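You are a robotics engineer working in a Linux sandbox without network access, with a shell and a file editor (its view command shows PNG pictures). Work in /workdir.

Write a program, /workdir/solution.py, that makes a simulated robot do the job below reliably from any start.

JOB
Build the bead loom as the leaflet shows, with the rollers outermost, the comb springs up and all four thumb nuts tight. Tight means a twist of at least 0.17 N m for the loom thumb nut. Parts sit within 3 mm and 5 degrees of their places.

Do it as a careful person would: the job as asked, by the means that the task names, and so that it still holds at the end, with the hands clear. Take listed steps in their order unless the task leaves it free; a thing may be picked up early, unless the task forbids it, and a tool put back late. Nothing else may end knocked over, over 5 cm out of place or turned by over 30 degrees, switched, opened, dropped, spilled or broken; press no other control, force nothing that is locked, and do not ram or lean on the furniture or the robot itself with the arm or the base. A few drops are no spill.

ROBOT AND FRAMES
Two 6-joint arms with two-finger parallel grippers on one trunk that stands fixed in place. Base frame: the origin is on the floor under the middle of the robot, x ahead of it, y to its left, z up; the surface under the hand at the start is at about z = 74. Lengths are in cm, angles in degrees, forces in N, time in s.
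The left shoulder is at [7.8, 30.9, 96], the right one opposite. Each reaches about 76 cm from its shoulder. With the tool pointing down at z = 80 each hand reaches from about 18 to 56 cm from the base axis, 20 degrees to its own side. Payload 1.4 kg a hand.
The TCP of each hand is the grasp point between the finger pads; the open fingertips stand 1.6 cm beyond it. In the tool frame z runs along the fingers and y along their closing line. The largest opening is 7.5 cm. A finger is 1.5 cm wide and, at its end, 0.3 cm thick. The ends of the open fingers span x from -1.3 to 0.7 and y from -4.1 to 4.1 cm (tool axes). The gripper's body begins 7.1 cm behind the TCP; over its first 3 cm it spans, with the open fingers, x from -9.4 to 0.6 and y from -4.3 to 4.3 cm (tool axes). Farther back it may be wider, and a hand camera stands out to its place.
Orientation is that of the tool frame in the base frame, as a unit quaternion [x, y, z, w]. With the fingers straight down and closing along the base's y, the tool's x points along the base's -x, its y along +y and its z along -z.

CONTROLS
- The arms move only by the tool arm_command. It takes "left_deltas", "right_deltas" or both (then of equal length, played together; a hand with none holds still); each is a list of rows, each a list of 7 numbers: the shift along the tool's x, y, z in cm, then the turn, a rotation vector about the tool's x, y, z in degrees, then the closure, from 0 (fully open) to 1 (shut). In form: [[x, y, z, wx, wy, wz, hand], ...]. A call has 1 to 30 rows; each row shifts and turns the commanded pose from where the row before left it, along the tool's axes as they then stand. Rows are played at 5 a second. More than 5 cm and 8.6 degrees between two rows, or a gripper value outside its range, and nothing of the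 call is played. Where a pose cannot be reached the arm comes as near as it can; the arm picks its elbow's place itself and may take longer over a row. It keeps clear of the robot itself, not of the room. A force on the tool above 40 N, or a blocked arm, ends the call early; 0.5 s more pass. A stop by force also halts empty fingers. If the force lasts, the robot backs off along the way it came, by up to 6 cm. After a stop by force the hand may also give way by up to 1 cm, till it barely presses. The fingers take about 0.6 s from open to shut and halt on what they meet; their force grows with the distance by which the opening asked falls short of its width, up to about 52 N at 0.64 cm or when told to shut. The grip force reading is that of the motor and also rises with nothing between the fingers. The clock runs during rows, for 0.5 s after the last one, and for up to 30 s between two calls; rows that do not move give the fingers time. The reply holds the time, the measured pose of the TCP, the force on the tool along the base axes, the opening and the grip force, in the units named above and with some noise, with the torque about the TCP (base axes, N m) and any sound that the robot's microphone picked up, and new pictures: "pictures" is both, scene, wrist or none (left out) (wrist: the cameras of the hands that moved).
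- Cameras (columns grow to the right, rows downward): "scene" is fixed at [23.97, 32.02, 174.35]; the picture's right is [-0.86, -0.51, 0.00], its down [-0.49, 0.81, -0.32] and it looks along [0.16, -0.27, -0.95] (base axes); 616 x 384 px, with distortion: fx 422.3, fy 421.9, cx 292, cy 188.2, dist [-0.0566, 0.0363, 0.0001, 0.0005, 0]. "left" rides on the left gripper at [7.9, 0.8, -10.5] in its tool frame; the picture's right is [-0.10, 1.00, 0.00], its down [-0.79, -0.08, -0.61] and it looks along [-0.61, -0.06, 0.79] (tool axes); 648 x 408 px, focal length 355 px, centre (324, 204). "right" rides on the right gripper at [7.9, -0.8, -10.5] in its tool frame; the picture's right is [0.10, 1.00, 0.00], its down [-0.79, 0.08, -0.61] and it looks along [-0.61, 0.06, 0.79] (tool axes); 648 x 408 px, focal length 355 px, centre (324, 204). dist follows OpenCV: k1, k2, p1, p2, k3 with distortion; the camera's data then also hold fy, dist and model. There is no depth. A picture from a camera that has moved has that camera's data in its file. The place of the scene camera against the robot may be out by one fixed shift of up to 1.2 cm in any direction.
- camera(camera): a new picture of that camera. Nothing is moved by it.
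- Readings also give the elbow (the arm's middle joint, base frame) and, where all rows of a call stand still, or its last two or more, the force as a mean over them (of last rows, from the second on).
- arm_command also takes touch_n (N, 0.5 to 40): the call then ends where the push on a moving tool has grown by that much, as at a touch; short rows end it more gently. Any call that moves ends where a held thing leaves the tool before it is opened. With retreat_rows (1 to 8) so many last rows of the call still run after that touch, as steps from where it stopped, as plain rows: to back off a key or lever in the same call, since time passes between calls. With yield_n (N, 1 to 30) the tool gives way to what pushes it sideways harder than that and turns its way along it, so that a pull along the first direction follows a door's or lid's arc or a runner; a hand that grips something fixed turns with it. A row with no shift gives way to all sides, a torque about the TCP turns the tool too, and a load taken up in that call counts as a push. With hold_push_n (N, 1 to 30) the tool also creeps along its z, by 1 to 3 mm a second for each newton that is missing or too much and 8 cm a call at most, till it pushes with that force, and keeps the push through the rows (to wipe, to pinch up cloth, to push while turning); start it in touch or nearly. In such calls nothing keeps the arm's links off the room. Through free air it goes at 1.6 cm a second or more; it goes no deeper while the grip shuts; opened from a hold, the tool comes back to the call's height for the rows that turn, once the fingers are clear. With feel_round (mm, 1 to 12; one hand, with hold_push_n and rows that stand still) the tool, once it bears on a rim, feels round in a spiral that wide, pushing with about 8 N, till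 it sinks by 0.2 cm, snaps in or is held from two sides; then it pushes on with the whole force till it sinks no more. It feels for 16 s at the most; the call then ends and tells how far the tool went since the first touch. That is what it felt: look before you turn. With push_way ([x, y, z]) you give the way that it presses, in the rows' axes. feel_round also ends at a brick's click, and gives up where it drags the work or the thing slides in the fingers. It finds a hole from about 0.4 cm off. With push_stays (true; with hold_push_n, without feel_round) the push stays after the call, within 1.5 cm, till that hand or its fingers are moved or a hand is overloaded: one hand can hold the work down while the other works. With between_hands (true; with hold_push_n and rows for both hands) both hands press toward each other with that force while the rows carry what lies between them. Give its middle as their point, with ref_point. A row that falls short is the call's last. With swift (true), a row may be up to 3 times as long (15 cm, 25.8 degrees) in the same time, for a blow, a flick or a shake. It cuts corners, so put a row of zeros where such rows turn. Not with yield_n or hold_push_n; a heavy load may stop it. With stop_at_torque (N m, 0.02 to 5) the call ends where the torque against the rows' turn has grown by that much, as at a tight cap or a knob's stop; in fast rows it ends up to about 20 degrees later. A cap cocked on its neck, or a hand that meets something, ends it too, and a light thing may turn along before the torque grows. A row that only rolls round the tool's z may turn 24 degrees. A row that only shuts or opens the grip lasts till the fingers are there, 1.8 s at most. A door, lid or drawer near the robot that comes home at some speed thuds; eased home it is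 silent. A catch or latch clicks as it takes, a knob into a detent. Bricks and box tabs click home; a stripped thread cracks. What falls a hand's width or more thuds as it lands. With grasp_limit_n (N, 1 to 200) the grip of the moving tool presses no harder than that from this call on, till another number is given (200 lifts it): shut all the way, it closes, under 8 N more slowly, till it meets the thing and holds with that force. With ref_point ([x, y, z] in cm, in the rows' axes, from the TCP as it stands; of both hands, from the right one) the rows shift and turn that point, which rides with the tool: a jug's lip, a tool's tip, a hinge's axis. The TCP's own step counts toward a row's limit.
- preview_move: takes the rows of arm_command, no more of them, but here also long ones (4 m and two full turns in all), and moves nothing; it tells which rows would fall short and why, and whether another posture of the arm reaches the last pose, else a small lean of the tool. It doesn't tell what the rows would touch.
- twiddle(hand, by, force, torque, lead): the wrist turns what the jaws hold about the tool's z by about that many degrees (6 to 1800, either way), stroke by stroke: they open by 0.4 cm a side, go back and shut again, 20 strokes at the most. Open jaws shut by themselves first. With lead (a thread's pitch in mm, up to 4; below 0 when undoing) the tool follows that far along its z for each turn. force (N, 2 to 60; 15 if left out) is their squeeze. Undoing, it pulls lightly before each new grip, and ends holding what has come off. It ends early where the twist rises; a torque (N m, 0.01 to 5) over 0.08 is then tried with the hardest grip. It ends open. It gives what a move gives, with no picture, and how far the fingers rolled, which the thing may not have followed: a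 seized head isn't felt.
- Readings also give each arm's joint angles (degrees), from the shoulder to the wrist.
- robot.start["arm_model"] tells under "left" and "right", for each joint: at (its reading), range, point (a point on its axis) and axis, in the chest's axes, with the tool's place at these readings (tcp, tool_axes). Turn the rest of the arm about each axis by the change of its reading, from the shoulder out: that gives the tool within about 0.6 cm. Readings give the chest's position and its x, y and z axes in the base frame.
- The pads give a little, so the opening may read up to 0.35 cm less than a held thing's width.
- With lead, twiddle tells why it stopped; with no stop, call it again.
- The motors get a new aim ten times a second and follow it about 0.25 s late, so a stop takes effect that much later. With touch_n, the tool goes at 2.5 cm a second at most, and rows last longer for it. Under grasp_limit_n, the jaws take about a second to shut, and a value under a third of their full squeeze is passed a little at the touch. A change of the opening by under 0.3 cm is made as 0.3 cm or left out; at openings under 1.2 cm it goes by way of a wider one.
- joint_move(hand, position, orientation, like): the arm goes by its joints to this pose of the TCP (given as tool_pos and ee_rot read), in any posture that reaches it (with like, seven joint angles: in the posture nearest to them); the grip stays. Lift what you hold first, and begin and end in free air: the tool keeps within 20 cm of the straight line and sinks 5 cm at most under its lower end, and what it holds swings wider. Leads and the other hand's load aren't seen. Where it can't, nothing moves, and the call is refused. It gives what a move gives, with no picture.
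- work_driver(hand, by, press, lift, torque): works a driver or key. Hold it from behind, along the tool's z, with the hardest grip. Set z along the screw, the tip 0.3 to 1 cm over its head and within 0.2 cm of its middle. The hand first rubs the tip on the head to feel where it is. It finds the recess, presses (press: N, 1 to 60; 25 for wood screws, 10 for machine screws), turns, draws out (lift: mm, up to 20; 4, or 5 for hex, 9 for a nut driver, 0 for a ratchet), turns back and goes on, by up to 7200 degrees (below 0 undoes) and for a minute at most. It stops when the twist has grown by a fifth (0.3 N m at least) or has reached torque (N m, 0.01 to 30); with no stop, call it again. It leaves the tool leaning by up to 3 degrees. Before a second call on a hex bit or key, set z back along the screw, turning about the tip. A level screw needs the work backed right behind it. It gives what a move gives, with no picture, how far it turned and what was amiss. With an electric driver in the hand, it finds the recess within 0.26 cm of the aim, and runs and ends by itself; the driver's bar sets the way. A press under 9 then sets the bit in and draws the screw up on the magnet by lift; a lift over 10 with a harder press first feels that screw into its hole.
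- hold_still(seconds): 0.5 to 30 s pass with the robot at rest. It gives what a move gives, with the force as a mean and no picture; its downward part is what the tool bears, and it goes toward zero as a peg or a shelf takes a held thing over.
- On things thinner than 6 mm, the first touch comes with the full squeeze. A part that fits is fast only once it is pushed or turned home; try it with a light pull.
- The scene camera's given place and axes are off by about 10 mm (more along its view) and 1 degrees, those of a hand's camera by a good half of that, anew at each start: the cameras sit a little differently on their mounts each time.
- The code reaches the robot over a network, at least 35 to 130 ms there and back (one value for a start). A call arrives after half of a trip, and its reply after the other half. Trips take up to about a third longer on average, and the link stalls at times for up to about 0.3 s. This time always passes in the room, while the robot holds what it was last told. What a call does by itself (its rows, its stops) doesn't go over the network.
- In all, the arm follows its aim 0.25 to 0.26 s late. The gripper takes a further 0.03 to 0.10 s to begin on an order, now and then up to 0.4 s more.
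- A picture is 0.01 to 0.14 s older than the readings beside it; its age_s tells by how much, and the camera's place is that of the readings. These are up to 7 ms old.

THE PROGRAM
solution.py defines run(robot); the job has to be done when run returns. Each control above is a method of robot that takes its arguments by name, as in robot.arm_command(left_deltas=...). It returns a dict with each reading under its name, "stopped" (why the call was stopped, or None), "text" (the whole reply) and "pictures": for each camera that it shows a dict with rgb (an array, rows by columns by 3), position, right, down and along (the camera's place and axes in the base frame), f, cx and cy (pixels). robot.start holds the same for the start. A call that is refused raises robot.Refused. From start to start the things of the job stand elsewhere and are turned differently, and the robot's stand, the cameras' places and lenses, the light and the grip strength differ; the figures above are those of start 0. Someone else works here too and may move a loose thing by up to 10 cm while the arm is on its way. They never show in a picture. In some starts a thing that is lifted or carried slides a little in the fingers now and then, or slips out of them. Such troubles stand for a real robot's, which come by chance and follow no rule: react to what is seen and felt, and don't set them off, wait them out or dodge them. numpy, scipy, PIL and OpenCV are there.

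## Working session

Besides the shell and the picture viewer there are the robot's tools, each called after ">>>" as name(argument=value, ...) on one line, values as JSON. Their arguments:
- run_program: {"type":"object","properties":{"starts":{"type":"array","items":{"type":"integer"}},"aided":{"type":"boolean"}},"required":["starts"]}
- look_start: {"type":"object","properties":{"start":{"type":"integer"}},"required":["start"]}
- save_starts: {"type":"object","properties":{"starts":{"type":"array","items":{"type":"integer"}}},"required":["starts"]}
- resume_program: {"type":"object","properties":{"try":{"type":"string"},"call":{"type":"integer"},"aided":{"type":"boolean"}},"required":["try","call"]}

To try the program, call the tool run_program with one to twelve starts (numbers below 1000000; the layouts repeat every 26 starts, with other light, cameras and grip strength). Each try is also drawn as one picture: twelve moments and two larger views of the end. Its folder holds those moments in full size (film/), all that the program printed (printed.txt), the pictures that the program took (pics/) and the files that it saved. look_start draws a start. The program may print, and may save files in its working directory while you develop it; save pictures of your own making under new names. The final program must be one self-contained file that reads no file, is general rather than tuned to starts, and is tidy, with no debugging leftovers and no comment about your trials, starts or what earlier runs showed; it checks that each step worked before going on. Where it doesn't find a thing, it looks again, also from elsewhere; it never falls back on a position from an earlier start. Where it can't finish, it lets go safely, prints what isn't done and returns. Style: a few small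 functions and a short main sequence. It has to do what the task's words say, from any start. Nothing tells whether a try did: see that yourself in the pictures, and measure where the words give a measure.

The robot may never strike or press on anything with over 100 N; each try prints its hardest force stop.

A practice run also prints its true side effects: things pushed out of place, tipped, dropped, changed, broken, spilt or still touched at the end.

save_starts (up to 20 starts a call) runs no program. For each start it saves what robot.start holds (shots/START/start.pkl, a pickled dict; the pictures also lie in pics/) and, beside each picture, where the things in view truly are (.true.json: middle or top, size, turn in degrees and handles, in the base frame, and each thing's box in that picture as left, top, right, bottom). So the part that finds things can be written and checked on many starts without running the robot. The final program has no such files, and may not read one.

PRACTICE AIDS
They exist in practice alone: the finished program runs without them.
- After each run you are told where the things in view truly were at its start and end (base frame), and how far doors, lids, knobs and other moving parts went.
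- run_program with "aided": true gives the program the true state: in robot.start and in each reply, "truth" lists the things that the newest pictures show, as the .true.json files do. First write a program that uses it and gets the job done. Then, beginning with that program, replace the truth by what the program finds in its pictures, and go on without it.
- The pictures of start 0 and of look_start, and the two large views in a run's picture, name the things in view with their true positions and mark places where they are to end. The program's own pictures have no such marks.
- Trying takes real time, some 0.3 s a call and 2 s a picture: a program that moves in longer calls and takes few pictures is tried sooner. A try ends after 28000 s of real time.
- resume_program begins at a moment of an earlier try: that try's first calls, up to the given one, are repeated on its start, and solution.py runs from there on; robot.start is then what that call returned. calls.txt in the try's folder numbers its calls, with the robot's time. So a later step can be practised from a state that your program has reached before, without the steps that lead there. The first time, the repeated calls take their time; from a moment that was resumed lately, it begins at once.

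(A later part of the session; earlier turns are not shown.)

```bash
cd /workdir && cat src/e_arm.py src/f_plan.py
```

```text
# ---------------------------------------------------------------- the arms

DOWN = turn(Y, 180)
WRIST = shift(4.4, 0, 16.63)
LINKS = np.array([26.4, 25.224, 7.4])
ELBOW_BEND = 13.76
LOWEST = np.array([-140, -60, 24, -86, -86, -116.0])
HIGHEST = np.array([140, 110, 165, 86, 86, 116.0])
STIFFNESS = np.array([80, 80, 80, 10, 10, 10.0])            # N m for each radian that a joint trails its command
FRICTION = np.array([0.42, 1.6, 0.95, 1.2, 1.15, 0.92])     # how far a moving joint trails its command
DROOP = np.array([0.05, 0.25, 0.05, 0.05, 0, -0.05])        # how far a free joint rests beyond its command
PLAY = np.array([0.14, 0.06, 0.03, 0.08, 0.11, 0.09])       # how far a link trails its motor ...
PLAY_LAG = np.array([0.12, 1.6, 0.95, 0.35, 0.35, 0.3])     # ... once the motor trails its command by this much
PRELOAD = np.array([0.36, 0, 0, -0.55, 0.6, 0.45])          # too little to move a joint, enough to take up its play
KICK = np.array([1.3, 3.05, 1.8, 1.9, 1.65, 1.25])          # the least pulse that moves a joint,
KICK_GAIN = np.array([0.55, 0.5, 0.6, 0.42, 0.38, 0.42])    # its step for each degree more,
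KICK_SCATTER = np.array([0.15, 0.15, 0.25, 0.12, 0.08, 0.08])   # and how much such steps vary
JOINT_SETS = np.array(list(itertools.product((0, 1), repeat=6)))[1:]
NUDGES = np.vstack([np.zeros(6), np.eye(6) * 0.01])
FOLDED = np.array([25, -2, 96, 76, 0, 0.0])
SAFE_HEIGHT = TABLE + 11
DOUBT = np.array([1.5] * 3 + [2.5] * 3 + [1.2] * 3 + [0.6] * 2 + [0.12] * 3 + [0.6] * 3)


class Trouble(Exception):
    """A step did not work out and has to be planned anew."""


def pointing(yaw, pitch=0.0, roll=0.0):
    """The tool's orientation, its fingers leaning forward by the pitch."""
    return turn(Z, yaw) @ turn(Y, -np.asarray(pitch)) @ turn(X, roll) @ DOWN


def link_angles(q):
    return np.radians(np.cumsum(q[..., 1:4], -1) - [0, ELBOW_BEND, 0])


def wrist_turn(q):
    return turn(Y, q[..., 1:4].sum(-1) - 180) @ turn(X, q[..., 4]) @ turn(Z, q[..., 5]) @ DOWN


def forward(q):
    """The tool's pose relative to the shoulder for joint angles."""
    links = link_angles(q)
    return turn(Z, q[..., 0]) @ shift(2 + np.sin(links) @ LINKS, 0, np.cos(links) @ LINKS) @ wrist_turn(q) @ WRIST


def inverse(pose):
    """Joint angles for a pose relative to the shoulder; NaN where it is out of reach."""
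    x, y, z = np.moveaxis(spot(pose @ inv(WRIST)), -1, 0)
    swing = np.degrees(np.arctan2(y, x))
    m = turn(Z, -swing) @ pose @ DOWN
    lean = np.arctan2(m[..., 0, 2], m[..., 2, 2]) + np.pi
    out, up = np.hypot(x, y) - 2 - LINKS[2] * np.sin(lean), z - LINKS[2] * np.cos(lean)
    cosine = (out ** 2 + up ** 2 - LINKS[0] ** 2 - LINKS[1] ** 2) / (2 * LINKS[0] * LINKS[1])
    elbow = np.arccos(np.where(abs(cosine) <= 1, cosine, np.nan))
    shoulder = np.arctan2(out, up) - np.arctan2(LINKS[1] * np.sin(elbow), LINKS[0] + LINKS[1] * np.cos(elbow))
    rest = [shoulder, elbow, lean - shoulder - elbow, -np.arcsin(np.clip(m[..., 1, 2], -1, 1)), np.arctan2(m[..., 1, 0], m[..., 1, 1])]
    return np.stack([swing, *np.degrees(rest)], -1) + [0, 0, ELBOW_BEND, -ELBOW_BEND, 0, 0]


def sag(q):
    """How far the arm's own weight bends its joints beyond their readings."""
    upper, fore, last = np.moveaxis(np.sin(link_angles(q)), -1, 0)
    hand = wrist_turn(q)[..., :3, :3] @ [-0.22, 0, 1]
    outer, none = last + hand[..., 0], 0 * last
    return np.stack([none, 0.41 * (upper + 0.7 * fore + 0.2 * outer), -0.12 * (fore + 0.3 * outer),
                     0.44 * outer, -0.24 * hand[..., 1], none], -1)


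def joint_room(q):
    """Distance to the nearest joint limit; negative beyond it or out of reach."""
    return np.nan_to_num(np.minimum(q - LOWEST, HIGHEST - q).min(-1), nan=-99)


def eased(start, end, count):
    share = np.arange(1, count + 1) / count
    return start + (0.5 * share + 0.5 * share ** 2 * (3 - 2 * share))[:, None] * (end - start)


class Arm:
    """One arm. Poses are true ones: the readings corrected by what the camera has shown."""

    def __init__(self, robot, name):
        self.robot, self.name, self.side = robot, name, 1 if name == "left" else -1
        self.shoulder = shift(6, 30 * self.side, 96)
        self.errors = np.zeros(len(DOUBT))
        self.mount = shift(7.94, 0.77 * self.side, -10.48) @ turn(Z, 5.6 * self.side) @ turn(Y, -37.7) @ turn(Z, 90)
        self.mat = np.log([94.0, 114.0, 92.0])
        self.closure, self.load, self.kicks = 0.0, None, np.array([KICK, KICK])
        self.read(robot.start)
        self.command = self.motors.copy()

    def read(self, reply):
        """Takes in a reply; the rounded joint readings are sharpened by the tool's pose."""
        a = reply[self.name + "_joint angles"]
        q = np.array([-self.side * a[0], a[1], a[3], a[4], self.side * (a[5] - 90), self.side * a[6]])
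        pose = shift(*reply[self.name + "_tool_pos"])
        pose[:3, :3] = Rotation.from_quat(reply[self.name + "_ee_rot"]).as_matrix()
        misses = untwist(inv(pose) @ self.shoulder @ forward(q + NUDGES)) / np.repeat([0.008, 0.035], 3)
        slopes = np.vstack([(misses[1:] - misses[0]).T / 0.01, np.eye(6) / 0.03])
        self.motors = q - np.linalg.lstsq(slopes, np.r_[misses[0], np.zeros(6)], rcond=None)[0]
        self.gap, self.reply = reply[self.name + "_finger_gap"], reply

    @property
    def angles(self):
        return self.motors - PLAY * np.clip((self.command - self.motors + DROOP) / PLAY_LAG, -1, 1)

    @property
    def tool(self):
        return self.pose_at(self.angles)

    def pose_at(self, angles, errors=None):
        e = self.errors if errors is None else errors
        return self.shoulder @ twist(np.r_[e[6:11], 0]) @ forward(angles + sag(angles) + e[:6]) @ twist(e[11:])

    def angles_for(self, pose):
        e = self.errors
        q = inverse(inv(self.shoulder @ twist(np.r_[e[6:11], 0])) @ pose @ inv(twist(e[11:]))) - e[:6]
        return q - sag(q)

    def resync(self):
        """In free air: sets the commanded pose outright, so that it is known again."""
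        q = np.clip(self.motors - DROOP, LOWEST, HIGHEST)
        pose = self.shoulder @ forward(q)
        try:
            self.read(self.robot.joint_move(hand=self.name, position=spot(pose).tolist(),
                                            orientation=Rotation.from_matrix(pose[:3, :3]).as_quat().tolist()))
            self.command = q
        except self.robot.Refused:
            self.command = self.motors - DROOP

    def play(self, commands, closures=None, **options):
        """Runs through commanded joint angles, one to a row. Returns why the robot stopped, if it did."""
        closures = np.broadcast_to(self.closure if closures is None else closures, len(commands))
        rows, ends = [], [self.command]
        for command, closure in zip(np.clip(commands, LOWEST - 2, HIGHEST + 2), closures):
            for parts in itertools.count(1):
                path = np.linspace(ends[-1], command, parts + 1)
                steps = untwist(inv(forward(path[:-1])) @ forward(path[1:]))
                if norm(steps[:, :3], axis=1).max() < 4.9 and norm(steps[:, 3:], axis=1).max() < 8.5:
                    break
            rows += [[*map(float, step), float(closure)] for step in steps]
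            ends += list(path[1:])
        for first in range(0, len(rows), 30):
            batch = rows[first:first + 30]
            self.read(self.robot.arm_command(**{self.name + "_deltas": batch}, **options))
            self.command, self.closure = ends[first + len(batch)], batch[-1][6]
            if self.reply["stopped"]:
                self.command = self.motors - DROOP
                return self.reply["stopped"]
        return None

    def lead(self, change, share=1.0):
        """How far the command has to be ahead of the joints for them to make such a change."""
        return (share * FRICTION + PLAY) * np.sign(change) * (abs(change) > 0.06) - DROOP

    def follow(self, path, **options):
        """Takes the joints along a path, the command leading by their friction."""
        path = np.vstack([self.angles, path])
        changes = np.diff(path, axis=0)
        changes = np.where(abs(changes.sum(0)) > 0.1, changes * 20, 0)
        commands = path[1:] + self.lead(changes, 0.8)
        return self.play(np.vstack([path[0] + self.lead(changes[0], 0.8), commands, commands[-1], commands[-1]]), **options)

    def glide(self, goal, step=1.0, **options):
        """Moves the tool straight to a pose, by about that many cm a row."""
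        way = untwist(inv(self.tool) @ goal)
        count = int(max(norm(way[:3]) / step, norm(way[3:]) / (3 * step))) + 1
        path = self.angles_for(self.tool @ twist(eased(np.zeros(6), way, count)))
        if joint_room(path).min() < -1.5:
            raise Trouble("the way is out of reach")
        self.check(self.follow(path, **options))

    def misses(self, goal, point, within, above):
        """The tool's errors, in tolerances, as it stands and with each joint nudged.

        Sideways they count from the line along which the shoulder alone would lower the point to its goal.
        """
        poses, goal = self.pose_at(self.angles + NUDGES) @ shift(*point), goal @ shift(*point)
        misses = np.c_[spot(goal) - spot(poses), untwist(goal @ inv(poses))[:, 3:]]
        fall = misses[2, :3] - misses[0, :3]
        misses[:, :2] -= misses[:, 2:3] * fall[:2] / fall[2]
        return (misses + [0, 0, above, 0, 0, 0]) / [within, within, 0.16, 1.1, 1.1, 0.7]

    def settle(self, goal, point=(0, 0, 0), within=0.05, above=0.0, tries=12):
        """Pulses the joints till a point of the tool is at its goal, or that far above it. Returns the pulses it took."""
        for count in range(tries):
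            misses = self.misses(goal, point, within, above)
            if max(norm(misses[0, :2]), abs(misses[0, 2:]).max()) < 1:
                return count
            slopes = (misses[0] - misses[1:]).T / 0.01 * JOINT_SETS[:, None]
            effort = np.eye(6) * (0.3 + 0.004 * (slopes ** 2).sum(1, keepdims=True))
            changes = np.linalg.solve(slopes.transpose(0, 2, 1) @ slopes + effort, (misses[0] @ slopes)[..., None])
            left = misses[0] - (slopes @ changes)[..., 0]
            costs = (left ** 2).sum(1) + (changes * (effort @ changes)).sum((1, 2)) + 0.15 * ((slopes * KICK_SCATTER) ** 2).sum((1, 2))
            change = changes[costs.argmin(), :, 0]
            self.pulse(change / max(1, abs(change).max() / 1.1))
        return tries

    def pulse(self, change):
        """Makes a small change of the joints against their friction, and learns how hard each has to be kicked."""
        start, way = self.angles, np.sign(change) * (abs(change) > 0.02)
        sides = (way > 0).astype(int), np.arange(6)
        kick = np.where(way != 0, way * self.kicks[sides] + change / KICK_GAIN, PRELOAD)
        self.check(self.play(start - DROOP + [kick, PRELOAD + 0.7 * change]))
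        short = way * (change - (self.angles - start)) / KICK_GAIN
        self.kicks[sides] = np.clip(self.kicks[sides] + np.clip(0.6 * short, -0.3, 0.3), 0.65 * KICK, 1.5 * KICK)

    def sink(self, depth):
        """Lowers the tool by the shoulder alone, while friction holds the other joints."""
        drop = (self.tool - self.pose_at(self.angles + np.eye(6)[1]))[Z, 3]
        command = self.angles + PRELOAD - DROOP
        self.check(self.play([command + np.eye(6)[1] * (FRICTION[1] + depth / drop * share) for share in (0, 0.5, 1, 1)]))

    def bearing(self, force, point):
        """The lag of the joints that makes a point of the tool press down with that force."""
        heights = spot(self.pose_at(self.angles + NUDGES) @ shift(*point))[:, Z]
        return np.degrees(force * np.degrees(heights[0] - heights[1:]) / STIFFNESS)

    def bear(self, force, point):
        """Presses a point of the tool down where it stands."""
        command = self.angles - DROOP + np.eye(6)[1] * FRICTION[1] + self.bearing(force, point)
        self.check(self.play([(self.command + command) / 2, command, command]))

    def press(self, goal, force, point):
        """Takes a short step down to a pose, and bears on with that force."""
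        angles = self.angles_for(goal)
        way = self.angles_for(shift(z=-1) @ goal) - angles
        command = angles + self.lead(way, 0.7) + self.bearing(force, point)
        self.check(self.play([(self.command + command) / 2, command, command]))

    def rest(self, **options):
        self.play([self.angles + PRELOAD - DROOP] * 2, **options)

    def set_gap(self, gap, **options):
        self.play([self.command] * 2, np.clip(1 - gap / OPEN, 0, 1), **options)

    def points(self):
        """The hand and its load as points in the tool's frame."""
        load = [] if self.load is None else [carry(self.load.held, self.load.kind.shape.corners)]
        return np.vstack([hand_points(self.gap), *load])

    def way_out(self, angles, points):
        """Joint angles from these on up, till the hand is above everything on the table."""
        tool = self.pose_at(angles)
        rise = max(SAFE_HEIGHT - carry(tool, points)[:, Z].min(), 0)
        path = self.angles_for(shift(z=np.linspace(0, rise, 2 + int(rise / 1.8))[1:]) @ tool)
        return np.vstack([angles, path[np.cumprod(joint_room(path) > 0) > 0]])

    def rise(self):
        self.check(self.follow(self.way_out(self.angles, self.points())[1:]))

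    def travel(self, goal, bodies):
        """Goes up, across and down to a pose, drawing the arm in on the way if it has to."""
        points, end = self.points(), self.angles_for(goal)
        if joint_room(end) < -1.5:
            raise Trouble("the pose is out of reach")
        near = norm(spot(goal) - spot(self.tool)) < 6 and abs(end - self.angles).max() < 25
        if near and clearance(carry(self.pose_at(eased(self.angles, end, 6)), points), bodies).min() > 0.8:
            path = eased(self.angles, end, 4)
        else:
            up, down = self.way_out(self.angles, points), self.way_out(end, points)[::-1]
            middle = (up[-1] + down[0]) / 2
            ways = [self.across([up[-1], middle * (1 - pull) + pull * np.r_[middle[0], FOLDED[1:4], middle[4:]], down[0]], points)
                    for pull in (0, 0.4, 0.8)]
            across = max(ways, key=lambda way: clearance(carry(self.pose_at(way), points), bodies, 2.0).min().round(1))
            path = np.vstack([up[1:], across, down[1:]])
        self.check(self.follow(path))

    def across(self, stations, points):
        first, middle, last = stations
        count = 2 + int(max((abs(last - first) / [3.5, 4, 6, 6, 6, 6]).max(), norm(middle - (first + last) / 2) / 3))
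        share = eased(np.zeros(1), np.ones(1), count)
        path = first + share * (last - first) + 4 * share * (1 - share) * (middle - (first + last) / 2)
        path = np.vstack([first, path])
        for _ in range(3):
            poses = self.pose_at(path)
            lack = np.maximum(SAFE_HEIGHT - carry(poses, points)[..., Z].min(1), 0)
            path[:, 1] -= np.degrees(lack / norm(spot(poses) - spot(self.shoulder), axis=1))
        return path

    def check(self, stopped):
        if stopped:
            raise Trouble(stopped)

    def look(self):
        """Lets the joints come to rest and takes a picture."""
        self.rest(pictures="wrist")
        pictures = self.reply.get("pictures") or self.robot.camera(camera=self.name)["pictures"]
        view = View(pictures[self.name], self.tool @ self.mount, hand_bodies(self.tool, self.gap), self.mat)
        self.mat = view.mat
        return view


# ---------------------------------------------------------------- planning

ROBOT_STAND = Shape([box((-10, 12.5), 45, (60, 90))], step=20)
HOVER = 4.0
REGRIP_COST = 5.0


def clearance(clouds, bodies, enough=1.0):
    """The least distance, up to `enough`, between each cloud of points and the bodies."""
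    least = np.full(clouds.shape[:-1], enough)
    lows, highs = clouds.min((0, 1)), clouds.max((0, 1))
    for shape, pose in bodies:
        corners = carry(pose, shape.corners)
        low, high = corners.min(0) - enough, corners.max(0) + enough
        if (low < highs).all() and (high > lows).all():
            near = ((clouds > low) & (clouds < high)).all(-1)
            least[near] = np.minimum(least[near], shape.distances(carry(inv(pose), clouds[near])).min(-1))
    return least.min(-1)


def way_up(tool):
    """The steepest direction in which the hand can draw off without its pads touching the part."""
    closing = tool[..., :3, Y]
    return unit([0, 0, 1] - closing * closing[..., 2:])


def raised(tool, height):
    return shift(*np.moveaxis(way_up(tool) * height, -1, 0)) @ tool


def approach_gap(width):
    return min(width + 1.5, OPEN)


def hold_costs(arm, kind, pose, bodies, floor=TABLE):
    """For each way to hold a part that lies at this pose: its cost, and the tool's pose."""
    tools = pose @ kind.alike[:, None] @ kind.holds
    lean = angle_between(tools[..., :3, Z], np.array([0, 0, -1]))
    usable = (lean < 66) & (abs(tools[..., Z, Y]) < 0.45)
    room = np.full(lean.shape, -99.0)
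    room[usable] = np.minimum(*[joint_room(arm.angles_for(raised(tools[usable], h))) for h in (0, HOVER)])
    costs = (lean / 40) ** 2 + 2 * np.clip(1 - room / 14, 0, 1) ** 2 + 6 * tools[..., Z, Y] ** 2
    costs[room < 2.5] = np.inf
    worth_checking = np.isfinite(costs) & (costs <= np.sort(costs, 0)[:12][-1])
    costs[~worth_checking] = np.inf
    for width in set(kind.widths):
        chosen = worth_checking & (kind.widths == width)
        if chosen.any():
            clouds = carry(tools[chosen], hand_points(approach_gap(width)))
            free = clearance(clouds, bodies)
            above = clouds[..., Z].min(1) - floor
            costs[chosen] += np.where((free > 0.05) & (above > 0.1), 3 * np.clip(1 - free / 0.6, 0, 1) ** 2 + np.clip(1 - above / 0.3, 0, 1), np.inf)
    best = costs.argmin(0)
    columns = np.arange(len(best))
    return costs[best, columns], tools[best, columns]


@dataclass
class Transfer:
    """One pick and one put with the same hold. Without a seat, the part is only set down for a new hold."""
    arm: Arm
    part: Part
    hold: int
    pick: np.ndarray
    put: np.ndarray
    seat: int
    cost: float

    @property
    def width(self):
        return self.part.kind.widths[self.hold]

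    @property
    def goal(self):
        return self.put @ inv(self.part.kind.holds[self.hold])


def best_transfer(arms, part, tables, place, seat=None):
    """The cheapest direct transfer between two places, given each arm's table of holds at both."""
    options = []
    for arm in arms:
        (pick_costs, picks), (put_costs, puts) = tables(arm, part), tables(arm, place)
        costs = pick_costs + put_costs + part.kind.costs
        hold = costs.argmin()
        options.append(Transfer(arm, part, hold, picks[hold], puts[hold], seat, costs[hold]))
    return min(options, key=lambda transfer: transfer.cost)


def table_of_holds(bodies_for):
    """A function that gives an arm's holds on a part, and works each out only once."""
    known = {}

    def tables(arm, part):
        if (arm, part) not in known:
            floor = min(TABLE, carry(part.pose, part.kind.shape.corners)[:, Z].min())
            known[arm, part] = hold_costs(arm, part.kind, part.pose, bodies_for(part), floor)
        return known[arm, part]
    return tables


def plan_next(bench, kind):
    """The transfer to make next so that all loose parts of a kind get to their seats most easily."""
    parts = sorted(bench.loose(kind), key=lambda part: part.pose[X, 3])
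    seats = {seat: Part(kind, bench.base @ kind.seats[seat]) for seat in bench.free_seats(kind)}
    now = table_of_holds(lambda part: bench.bodies(part) if part in parts else bench.bodies(*parts))
    later = table_of_holds(lambda part: bench.bodies(*parts))

    def cost(part, seat, tables):
        ends = sum(min(tables(arm, end)[0].min() for arm in bench.arms) for end in (part, seats[seat]))
        return min(best_transfer(bench.arms, part, tables, seats[seat]).cost, ends + REGRIP_COST, 99)

    def rest(part, seat):
        others = [other for other in parts if other is not part]
        return min(sum(cost(*pair, later) for pair in zip(others, order))
                   for order in itertools.permutations(set(seats) - {seat}))

    open_seats = [seat for seat in seats if seat < 2 or seat - 2 not in seats]
    part, seat = min(itertools.product(parts, open_seats), key=lambda pair: cost(*pair, now) + rest(*pair) + 0.05 * parts.index(pair[0]))
    direct = best_transfer(bench.arms, part, now, seats[seat], seat)
    if direct.cost < REGRIP_COST:
        return direct
    return plan_regrip(bench, part, seats[seat], direct)


def plan_regrip(bench, part, seated, direct):
    """The first transfer of the cheapest chain of transfers from where the part lies to its seat."""
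    tables = table_of_holds(lambda _: bench.bodies(part))
    kind, best = part.kind, direct
    for rests in (kind.rests[:1], kind.rests):
        stops = [Part(kind, pose) for pose in bench.free_places(part, rests)]
        to_go = {stop: best_transfer(bench.arms, stop, tables, seated).cost for stop in stops}
        if len(rests) > 1:
            good = [stop for stop in stops if np.isfinite(to_go[stop])]
            to_go = {stop: min([to_go[stop]] + [best_transfer(bench.arms, stop, tables, other).cost + to_go[other] + REGRIP_COST / 2
                                                for other in good]) for stop in stops}
        for stop in stops:
            first = best_transfer(bench.arms, part, tables, stop)
            first.cost += to_go[stop] + REGRIP_COST / 2
            best = min(best, first, key=lambda transfer: transfer.cost)
        if np.isfinite(best.cost):
            return best
    raise Trouble(f"no way to bring a {kind.name} to its place")
```

```bash
cd /workdir && cat src/g_bench.py src/h_skills.py; cat dev/hooks.py dev/build.py dev/m1.py dev/surv.py
```

```text
# ---------------------------------------------------------------- what lies on the bench

LYING = (0.5, 0.5, 0.25, 1.0, 1.0, 6.0)
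CALIBRATION_VIEWS = [  # place on the base, then yaw from the arm's heading, pitch, roll and distance
    (0, 2, 0, 15, 0, 34), (0, 9, 55, 5, 0, 27), (0, 10, -60, 8, 0, 25), (2, -8, 0, 40, 0, 27),
    (0, -6, -35, 28, 15, 29), (-1, 11, 10, -3, -15, 24), (0, 3, 40, 30, -12, 24), (0, 11, -15, 25, 20, 23)]
SURVEY_VIEWS = [  # place relative to the base, on the arm's own side, and yaw from the arm's heading
    (-2, 31, 0), (11, 26, 0), (13, 8, 0), (-4, 42, -30), (-11, 12, -35), (7, 38, 25), (13, 15, -45),
    (-9, 28, 50), (-6, 52, 0), (13, 0, 35), (0, 22, -60), (-11, 0, 0), (4, 44, -50), (15, 22, 45)]


def viewpoint(arm, target, yaw, pitch, roll, distance, bodies):
    """A reachable pose, near the one asked for, whose camera sees the target just clear of the fingertips."""
    heading = np.degrees(np.arctan2(*(np.array(target) - spot(arm.shoulder))[1::-1]))
    yaws, pitches, distances = np.meshgrid(np.arange(-60, 61, 15), np.arange(-30, 41, 5), np.arange(-3, 16, 3))
    change = ((yaws / 30) ** 2 + (pitches / 12) ** 2 + (distances / 6) ** 2).ravel()
    sight = spot(arm.mount) + (distance + distances.reshape(-1, 1)) * [-0.43, 0, 0.9]
    poses = shift(*target) @ pointing(heading + yaw + yaws.ravel(), pitch + pitches.ravel(), roll) @ shift(*-sight.T)
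    usable = np.flatnonzero(joint_room(arm.angles_for(poses)) > 3)
    for index in usable[change[usable].argsort()]:
        cloud = carry(poses[index:index + 1], arm.points())
        if cloud[..., Z].min() > SAFE_HEIGHT - 1 and clearance(cloud, bodies, 3.0)[0] > 2.9:
            return poses[index]
    return None


def patches(mask, least):
    """The pixels of each connected patch of a mask, the largest first."""
    closed = cv2.morphologyEx(mask.astype(np.uint8), cv2.MORPH_CLOSE, np.ones((5, 5)))
    count, labels = cv2.connectedComponents(cv2.morphologyEx(closed, cv2.MORPH_OPEN, np.ones((3, 3))))
    found = [np.argwhere(labels == label)[:, ::-1] for label in np.flatnonzero(np.bincount(labels.ravel()) >= least) if label]
    return sorted(found, key=len, reverse=True)


def find_on_patch(view, shape, colour, pixels, rests, height, bodies, spread=(0.6, 0.6, 0.4, 1.5, 1.5, 8)):
    """The best match of a body to a coloured patch, over its ways to lie on a top of that height."""
    best, mask = Match(LEVEL), view.blurred(colour, 1)
    unknown = view.cover([*view.hand, *bodies]) & ~view.masks[colour]
    mask = np.where(unknown, 0.5, mask).astype(np.float32)
    for rank, rest in enumerate(rests):
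        middle = carry(rest, shape.centre)[0]
        places = view.on_plane(pixels[RANDOM.integers(len(pixels), size=(1500, 2))].mean(1), height + middle[Z])
        poses = shift(places[:, X], places[:, Y], height) @ turn(Z, RANDOM.uniform(0, 360, 1500)) @ shift(*-middle[:2]) @ rest
        fill = sample(mask, view.project(carry(poses, shape.core))).mean(1)
        for pose in poses[np.argsort(-fill)[:4]]:
            match = view.locate(shape, colour, pose, spread, bodies)
            if match.score > best.score + 0.05 * (rank > 0):
                best = match
            if best.edges > 0.85 and best.colour > 0.85 and shape is not CHEEK:
                break
    return best


class Bench:
    """The two arms, and what they know of the things on the table."""

    def __init__(self, robot):
        self.arms = [Arm(robot, "left"), Arm(robot, "right")]
        self.base = self.room = self.rack = self.tray = None
        self.parts, self.working = [], None

    def loose(self, kind):
        return [part for part in self.parts if part.kind is kind and part.seat is None]

    def free_seats(self, kind):
        taken = {part.seat for part in self.parts if part.kind is kind}
        return [seat for seat in range(len(kind.seats)) if seat not in taken]

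    def bodies(self, *without):
        fixed = [(ROBOT_STAND, LEVEL), (ROOM, self.room), (BASE, self.base), (RACK, self.rack), (TRAY, self.tray)]
        parts = [part.body for part in self.parts if part not in without and part.held is None]
        return [(shape, pose) for shape, pose in fixed if pose is not None] + parts

    def free_places(self, part, rests):
        """Poses in which a part could be set down, on the base or before it, clear of all else."""
        tops = [(0, y, BASE_TOP) for y in (-4, 4)] + [(-11.5, y, 0) for y in (-6, 6)]
        yaws = [0] if part.kind is NUTS else np.arange(0, 360 / len(part.kind.alike[:2]), 30)
        shape, poses = part.kind.shape, []
        for (x, y, z), yaw, rest in itertools.product(tops, yaws, rests):
            pose = self.base @ shift(x, y, z) @ turn(Z, yaw) @ shift(*-carry(rest, shape.centre)[0, :2]) @ rest
            cloud = carry(pose, np.vstack([shape.corners, shape.edges[::3, :3]]))
            others = [body for body in self.bodies(part) if z == 0 or body[0] is not BASE]
            on_top = abs(carry(inv(self.base), cloud)[:, X] - x).max() < (5.5 if z else 4)
            if on_top and clearance(cloud[None], others, 1.5)[0] > 1.2:
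                poses.append(pose)
        return poses

    def use(self, arm):
        """Makes this the working arm, and gets the other out of its way."""
        if self.working is not arm:
            if self.working is not None:
                self.park(self.working)
            self.working = arm

    def park(self, arm):
        arm.travel(arm.pose_at(FOLDED * [arm.side, 1, 1, 1, 1, 1]), self.bodies())

    def view_from(self, arm, target, yaw=0, pitch=10, roll=0, distance=33):
        pose = viewpoint(arm, target, yaw, pitch, roll, distance, self.bodies())
        if pose is None:
            return None
        self.use(arm)
        arm.travel(pose, self.bodies())
        return arm.look()

    def find_base(self, arm):
        """Looks over the middle of the table till the base shows, and fits the camera to the fingers there."""
        for x, y, yaw in [(43, 7, 0), (43, 7, 25), (40, 14, 0), (46, 0, 0), (43, 7, -25)]:
            target = (x, y, TABLE) if self.base is None else spot(self.base)
            view = self.view_from(arm, target, yaw * arm.side + 20 * arm.side, 15, 0, 42)
            if view is None:
                continue
            arm.set_gap(2.6)
            narrow, gap = arm.look(), arm.gap
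            arm.set_gap(OPEN)
            share, mount = fit_camera_mount([view, narrow], [arm.gap, gap], arm.mount)
            if share < 0.6:
                continue
            arm.mount = mount
            view = arm.look()
            matches = [find_on_patch(view, BASE, "wood", pixels, [LEVEL], TABLE, [], (1.5, 1.5, 1.5, 3, 3, 4))
                       for pixels in patches(view.masks["wood"], 6000)[:2]]
            match = max(matches, key=lambda m: m.score, default=Match(LEVEL))
            if match.edges > 0.75 and match.seen > 100 and match.colour > 0.7:
                pose = match.pose @ HALF_TURN[int(match.pose[X, X] < 0)]
                return view, pose
        raise Trouble("the base is not to be seen")

    def calibrate(self, arm):
        """Learns the arm's errors from pictures of the base, taken from all round."""
        view, pose = self.find_base(arm)
        if self.base is None:
            self.base = self.room = shift(pose[X, 3], pose[Y, 3], TABLE) @ turn(Z, untwist(pose)[5])
        sightings = []

        def note(view, match):
            spread = inv(match.information + np.eye(6) * 0.01) * 0.12 + np.diag(np.repeat([0.04, 0.07], 3) ** 2)
            sightings.append((arm.angles, inv(view.eye) @ match.pose @ shift(*BASE.centre), np.linalg.cholesky(inv(spread)).T))
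            angles, seen, weights = map(np.array, zip(*sightings))

            def misses(errors):
                expected = inv(arm.pose_at(angles, errors) @ arm.mount) @ self.base @ shift(*BASE.centre)
                return (weights @ untwist(inv(seen) @ expected)[..., None]).ravel()
            fit = least_squares(lambda e: np.r_[np.arcsinh(misses(e) / 3) * 3, e / DOUBT], arm.errors)
            arm.errors = fit.x

        note(view, view.locate(BASE, "wood", pose, (1, 1, 1, 2, 2, 2), axes=pose))
        for extra, (x, y, yaw, pitch, roll, distance) in itertools.product((0, 20), CALIBRATION_VIEWS):
            if len(sightings) > len(CALIBRATION_VIEWS):
                break
            target = spot(self.base @ shift(x, y * arm.side, BASE_TOP))
            view = self.view_from(arm, target, (yaw + extra) * arm.side, pitch, roll * arm.side, distance)
            doubt = max(0.3, 2.0 / len(sightings))
            match = view and view.locate(BASE, "wood", self.base, np.repeat([doubt, 1.5 * doubt], 3), axes=self.base)
            if match and match.edges > 0.8 and match.seen > 60:
                note(view, match)
        if len(sightings) < 5:
            raise Trouble("the base shows too badly to calibrate by")

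    def on_table(self, point):
        x, y, z = carry(inv(self.room), point)[0]
        return -17.5 < x < 26 and x + abs(y) < 63 and abs(y) < 68 and -1 < z < 8

    def missing(self):
        return [kind for kind in KINDS if sum(part.kind is kind for part in self.parts) < len(kind.seats)]

    def locate_part(self, view, part, spread=LYING):
        """Fits a part near its known pose; a cheek is also tried end for end."""
        ways = HALF_TURN if part.kind is CHEEKS else [LEVEL]
        first, *flipped = [view.locate(part.kind.shape, part.kind.colour, part.pose @ way, spread, self.bodies(part)) for way in ways]
        return max([first] + [match for match in flipped if match.edges > first.edges + 0.04], key=lambda match: match.edges)

    def find_holder(self, view, shape, colour, side):
        """The rack or the tray, on its side of the base."""
        pixels = np.argwhere(cv2.morphologyEx(view.masks["brown"].astype(np.uint8), cv2.MORPH_OPEN, np.ones((3, 3))))[:, ::-1]
        x, y, _ = carry(inv(self.room), view.on_plane(pixels, TABLE + 1.5)).T
        pixels = pixels[(abs(x) < 16) & (y * side > 18) & (y * side < 50)]
        if len(pixels) < 1200:
            return None
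        match = find_on_patch(view, shape, colour, pixels, [LEVEL], TABLE, self.bodies(), (1.0, 1.0, 0.15, 0.3, 0.3, 5))
        whole = view.shows(carry(match.pose, shape.core), []).mean() > 0.85
        return match.pose if whole and match.edges > 0.5 and match.seen > 60 else None

    def note_holders(self, view):
        if self.tray is None:
            self.tray = self.find_holder(view, TRAY, "brown", -1)
        if self.rack is None and (rack := self.find_holder(view, FULL_RACK, "any wood", 1)) is not None:
            cheeks = [Part(CHEEKS, rack @ slot) for slot in RACK_SLOTS]
            self.rack, self.parts = rack, self.parts + cheeks
            matches = []
            for cheek in cheeks * 2:
                matches.append(self.locate_part(view, cheek, (0.25, 0.25, 0.1, 0.3, 0.3, 1.5)))
                cheek.pose = matches[-1].pose
            if not all(match.good and match.edges > 0.7 for match in matches[4:]):
                self.rack, self.parts = None, self.parts[:-4]

    def note_parts(self, view, least_share):
        """Adds the parts that were not known and of which the picture shows that share."""
        for kind in self.missing():
            if kind is CHEEKS and self.rack is None:
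                continue
            known = [part.body for part in self.parts if part.kind is kind] + [(BASE, self.base)] * (kind is CHEEKS)
            found = patches(view.masks[kind.colour] & ~view.cover(known, 5), 120)[:8]
            while found and kind in self.missing():
                pixels = found.pop(0)
                place = view.on_plane(pixels.mean(0)[None], TABLE + 1)
                if not self.on_table(place):
                    continue
                over_base = (abs(carry(inv(self.base), place)[0, :2]) < [9, 19]).all()
                heights = [0.0] + [0.75] * (kind in (ROLLERS, COMBS)) + [BASE_TOP] * int(over_base)
                match = max((find_on_patch(view, kind.shape, kind.colour, pixels, kind.rests, TABLE + height, self.bodies()) for height in heights),
                            key=lambda match: match.score)
                share = view.shows(carry(match.pose, kind.shape.core), []).mean()
                if match.good and match.edges > 0.8 * least_share and share >= least_share and self.is_new(kind, match.pose):
                    self.parts.append(Part(kind, match.pose))
                    rest = pixels[~view.cover([self.parts[-1].body], 5)[pixels[:, 1], pixels[:, 0]]]
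                    found += [rest] * (len(rest) > 150)

    def is_new(self, kind, pose):
        core = carry(pose, kind.shape.core)
        inside = [(shape.distances(carry(inv(other), core)).min(1) < 0).mean() for shape, other in self.bodies()]
        return self.on_table(spot(pose)[None]) and max(inside) < 0.3

    def survey(self, near=None):
        """Looks over the table, from one place after another, till every part is known."""
        views = [(arm, spot(self.room @ shift(x, y * arm.side)), yaw * arm.side)
                 for group in (SURVEY_VIEWS[:3], SURVEY_VIEWS[3:]) for arm in self.arms[::-1] for x, y, yaw in group]
        if near is not None:
            views.sort(key=lambda view: norm(view[1] - near))
            views = [(self.working, near, yaw) for yaw in (0, 40, -40)] + views
        for count, (arm, target, yaw) in enumerate(views * 2):
            if not self.missing():
                return
            view = self.view_from(arm, target, yaw)
            if view:
                self.note_parts(view, 0.85 if count < len(views) else 0.5)
                self.note_holders(view)


# ---------------------------------------------------------------- taking and putting

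IN_HAND = (0.3, 0.05, 0.3, 0.7, 4.0, 0.7)


def locate_loom(bench, view, *hiding):
    """The pose of the base with its cheeks, as this picture shows it."""
    seats = [part.seat for part in bench.parts if part.kind is CHEEKS and part.seat is not None]
    cheeks = [[carry(CHEEKS.seats[seat], piece) for piece in CHEEK.pieces] for seat in seats]
    loom = Shape(BASE.pieces + [piece for cheek in cheeks for piece in cheek[:-1]], [cheek[-1] for cheek in cheeks],
                 [rim for seat, rim in enumerate(BASE.rims) if seat not in seats], 0.35)
    others = [part.body for part in bench.parts if part.held is None and (part.kind is not CHEEKS or part.seat is None)]
    match = view.locate(loom, "wood", bench.base, (0.3, 0.3, 0.3, 0.5, 0.5, 1.0), [*others, *hiding], axes=bench.base)
    if not match.good:
        raise Trouble("the loom is not where it was")
    return match.pose


def locate_load(arm, view):
    part = arm.load
    match = view.locate(part.kind.shape, part.kind.colour, arm.tool @ part.held, IN_HAND, axes=arm.tool)
    if match.good:
        part.held = inv(arm.tool) @ match.pose
    part.pose = arm.tool @ part.held
    return match.good


def take(bench, transfer):
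    arm, part, kind = transfer.arm, transfer.part, transfer.part.kind
    hold = inv(part.pose) @ transfer.pick
    bench.use(arm)
    arm.set_gap(approach_gap(transfer.width))
    arm.travel(raised(transfer.pick, HOVER), bench.bodies())
    for height in (2.0, 0.0):
        match = arm.look().locate(kind.shape, kind.colour, part.pose, LYING, bench.bodies(part))
        if not match.good:
            raise Trouble(f"the {kind.name} is not where it was")
        part.pose = match.pose
        arm.glide(raised(part.pose @ hold, height), 0.5)
        arm.settle(raised(part.pose @ hold, height), within=0.12, tries=5)
    arm.set_gap(0)
    if not -0.5 < arm.gap - transfer.width < 0.2:
        raise Trouble(f"the fingers missed the {kind.name}")
    part.held, arm.load = inv(arm.tool) @ part.pose, part
    part.held = shift(y=-spot(part.held @ shift(*kind.shape.centre))[Y]) @ part.held
    arm.glide(shift(z=2.5) @ arm.tool, 0.5)
# ---- dev hooks
import pickle,time,traceback,os
np.set_printoptions(precision=2,suppress=True,linewidth=200)
LOG=open('log.txt','w'); T0=time.time(); CALLS=[0]; SIM=[0]; VIEWS=[]
def log(*a): print('[%d %.0fs]'%(CALLS[0],SIM[0]),*a,file=LOG,flush=True)
def fmt(T): return '%s'%untwist(T)
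NAMES={id(v):k for k,v in list(globals().items()) if isinstance(v,Shape)}
class Spy:
    def __init__(s,r): s.r=r; s.start=r.start; s.Refused=r.Refused; s.truth=r.start.get('truth')
    def __getattr__(s,n):
        def f(**k):
            try: d=getattr(s.r,n)(**k)
            except s.r.Refused as e: CALLS[0]+=1; log('REFUSED',n,e); raise
            CALLS[0]+=1; SIM[0]=d.get('time',SIM[0]); s.truth=d.get('truth') or s.truth
            t=d['text']; extra=[l for l in t.split("\n") if not l.startswith(("time:","left_","right_","chest","picture"))and l.strip() and "joints allow a turn" not in l]
            if d.get('stopped') or (extra and n!='camera'): log('TEXT',n,d.get('stopped'),extra)
            return d
        return f
_vinit=View.__init__
def vinit(s,picture,eye,hand,mat):
    _vinit(s,picture,eye,hand,mat); s.n=len(VIEWS); VIEWS.append(1)
    pickle.dump(dict(pic={k:(cv2.imencode('.png',v)[1] if k=='rgb' else v) for k,v in picture.items()},eye=eye,tool=hand[0][1],gap=2*abs((inv(hand[0][1])@hand[1][1])[1,3]),mat=mat),open('v%03d.pkl'%s.n,'wb'))
View.__init__=vinit
MATCHES=[]
_locate=View.locate
def locate(s,shape,colour,guess,spread,bodies=(),axes=None):
    m=_locate(s,shape,colour,guess,spread,bodies,axes); MATCHES.append((s.n,NAMES.get(id(shape),'FRAME'),guess,m.pose,m.seen,m.edges,m.colour,spread))
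    if traceback.extract_stack()[-2].name!='find_on_patch': log('  v%d'%s.n,NAMES.get(id(shape),'FRAME'),'n%d e%.2f c%.2f'%(m.seen,m.edges,m.colour),'at',spot(m.pose),'d',spot(m.pose)-spot(guess),untwist(m.pose@inv(guess))[3:])
    return m
View.locate=locate
_fop=find_on_patch
def find_on_patch(view,shape,colour,pixels,*a,**k):
    m=_fop(view,shape,colour,pixels,*a,**k); log('  v%d patch'%view.n,NAMES.get(id(shape)),len(pixels),'n%d e%.2f c%.2f'%(m.seen,m.edges,m.colour),fmt(m.pose)); return m
_settle=Arm.settle
def settle(s,*a,**k):
    c=CALLS[0]; r=_settle(s,*a,**k); log('  settle in %d'%r,'miss',s.misses(a[0],*[(a[i+1] if len(a)>i+1 else k.get(n,d)) for i,(n,d) in enumerate([('point',(0,0,0)),('within',.05),('above',0)])])[0]); return r
Arm.settle=settle
def snapshot(b):
    return dict(calls=CALLS[0],arms=[{k:v for k,v in vars(a).items() if k not in('robot','reply','load')} for a in b.arms],loads=[b.parts.index(a.load) if a.load else None for a in b.arms],
        fixed={k:v for k,v in vars(b).items() if k not in('arms','parts','working')},working=b.working and b.working.name,
        parts=[(KINDS.index(p.kind),{k:v for k,v in vars(p).items() if k!='kind'}) for p in b.parts])
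def checkpoint(b,tag=''):
    pickle.dump(snapshot(b),open('state%04d.pkl'%CALLS[0],'wb')); pickle.dump(MATCHES,open('matches.pkl','wb')); log('CHECKPOINT',tag,'real %.0f cpu %.0f'%(time.time()-T0,time.process_time()))
def restore(robot,S):
    b=Bench(robot); vars(b).update(S['fixed']); b.parts=[Part(KINDS[k],**v) for k,v in S['parts']]; CALLS[0]=S['calls']
    for a,v,l in zip(b.arms,S['arms'],S['loads']): vars(a).update(v); a.load=None if l is None else b.parts[l]
    b.working={a.name:a for a in b.arms}.get(S['working']); return b
def show(b):
    log('base',fmt(b.base),'rack',b.rack is not None and fmt(b.rack),'tray',b.tray is not None and fmt(b.tray))
    for p in b.parts: log('   ',p.kind.name,p.seat,carry(p.pose,p.kind.shape.centre)[0],untwist(p.pose)[3:])
PLAYS=[]
_play=Arm.play
def play(s,commands,closures=None,**o):
    c0,m0=s.command.copy(),s.motors.copy(); r=_play(s,commands,closures,**o); PLAYS.append((CALLS[0],s.name,c0,m0,np.array(commands),s.motors.copy(),s.reply['time'],s.reply[s.name+'_contact_force'],traceback.extract_stack()[-2].name,{k:v for k,v in s.reply.items() if k not in('pictures','text','truth')})); return r
Arm.play=play
def rep(arm,tag,goal=None,foot=np.eye(4)):
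    r=arm.reply; log('  ',tag,'F',np.array(r[arm.name+'_contact_force']),'gap',arm.gap,'lag',arm.command-arm.motors,
      *(() if goal is None else ('off',spot(arm.tool@arm.load.held@foot)-spot(goal@foot),untwist(arm.tool@arm.load.held@inv(goal))[3:])))
# usage: build.py main.py [state.pkl]  -> solution.py with dev hooks
import sys,glob,base64
s=''.join(open(f).read() for f in sorted(glob.glob('/workdir/src/*.py')))
if len(sys.argv)>1:
    s+='\n'+open('/workdir/dev/hooks.py').read()
    s+='\nSTATE=%s\n'%('pickle.loads(__import__("base64").b64decode(%r))'%base64.b64encode(open(sys.argv[2],'rb').read()) if len(sys.argv)>2 else None)
    s+=open(sys.argv[1]).read()
    s+='''
def run(robot):
    try: main(Spy(robot))
    except Exception: log(traceback.format_exc()); print(traceback.format_exc()[-600:])
    pickle.dump(PLAYS,open('plays.pkl','wb')); pickle.dump(MATCHES,open('matches.pkl','wb')); log('END real %.0f cpu %.0f'%(time.time()-T0,time.process_time()))
'''
open('/workdir/solution.py','w').write(s.rstrip()+'\n'); compile(s,'solution.py','exec')
def main(robot):
    b=Bench(robot)
    for a in b.arms: a.resync()
    b.park(b.arms[1])
    for a in b.arms:
        b.calibrate(a); log(a.name,a.errors,untwist(a.mount))
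    checkpoint(b); b.survey(); show(b); checkpoint(b)
exec(open('/workdir/dev/lib.py').read()); exec(open('/workdir/dev/lay.py').read())
V='-v' in sys.argv
_f=find_on_patch
def find_on_patch(view,shape,colour,pixels,*a,**k):
    m=_f(view,shape,colour,pixels,*a,**k)
    if V: print('     ',colour,len(pixels),'n%d e%.2f c%.2f'%(m.seen,m.edges,m.colour),untwist(inv(b.base)@m.pose),'share %.2f'%view.shows(carry(m.pose,shape.core),[]).mean())
    return m
for d in [a for a in sys.argv[1:] if a!='-v']:
    st=int(d.split('start')[1].strip('/')); S=pickle.load(open(sorted(glob.glob(d+'/state*.pkl'))[0],'rb')); B,P=layout(st%26)
    r=Rob(); r.start=pickle.load(open('/workdir/shots/0/start.pkl','rb')); b=Bench(r); b.base=b.room=S['fixed']['base']
    first=max(m[0] for m in pickle.load(open(d+'/matches.pkl','rb')) if m[1]=='BASE')+1; t0=time.time()
    for n in range(first,min(first+14,len(glob.glob(d+'/v*.pkl')))):
        if not b.missing(): break
        if V: print('  view',n)
        view,rgb=loadview(d,n); b.note_parts(view,.85); b.note_holders(view)
    print(d,'views',n-first+1,'missing',[k.name for k in b.missing()],'tray',b.tray is not None,'%.0fs'%(time.time()-t0))
    for p in b.parts:
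        rel=inv(b.base)@p.pose; t=min([inv(B)@q.pose for q in P if q.kind is p.kind],key=lambda t:norm(spot(t)-spot(rel)))
        ang=min(norm(untwist(inv(t)@rel@a)[3:]) for a in p.kind.alike)
        if ang>8 or norm(spot(rel)-spot(t))>1.0: print('   ',p.kind.name,spot(rel),'err',spot(rel)-spot(t),'%.0f'%ang)
```

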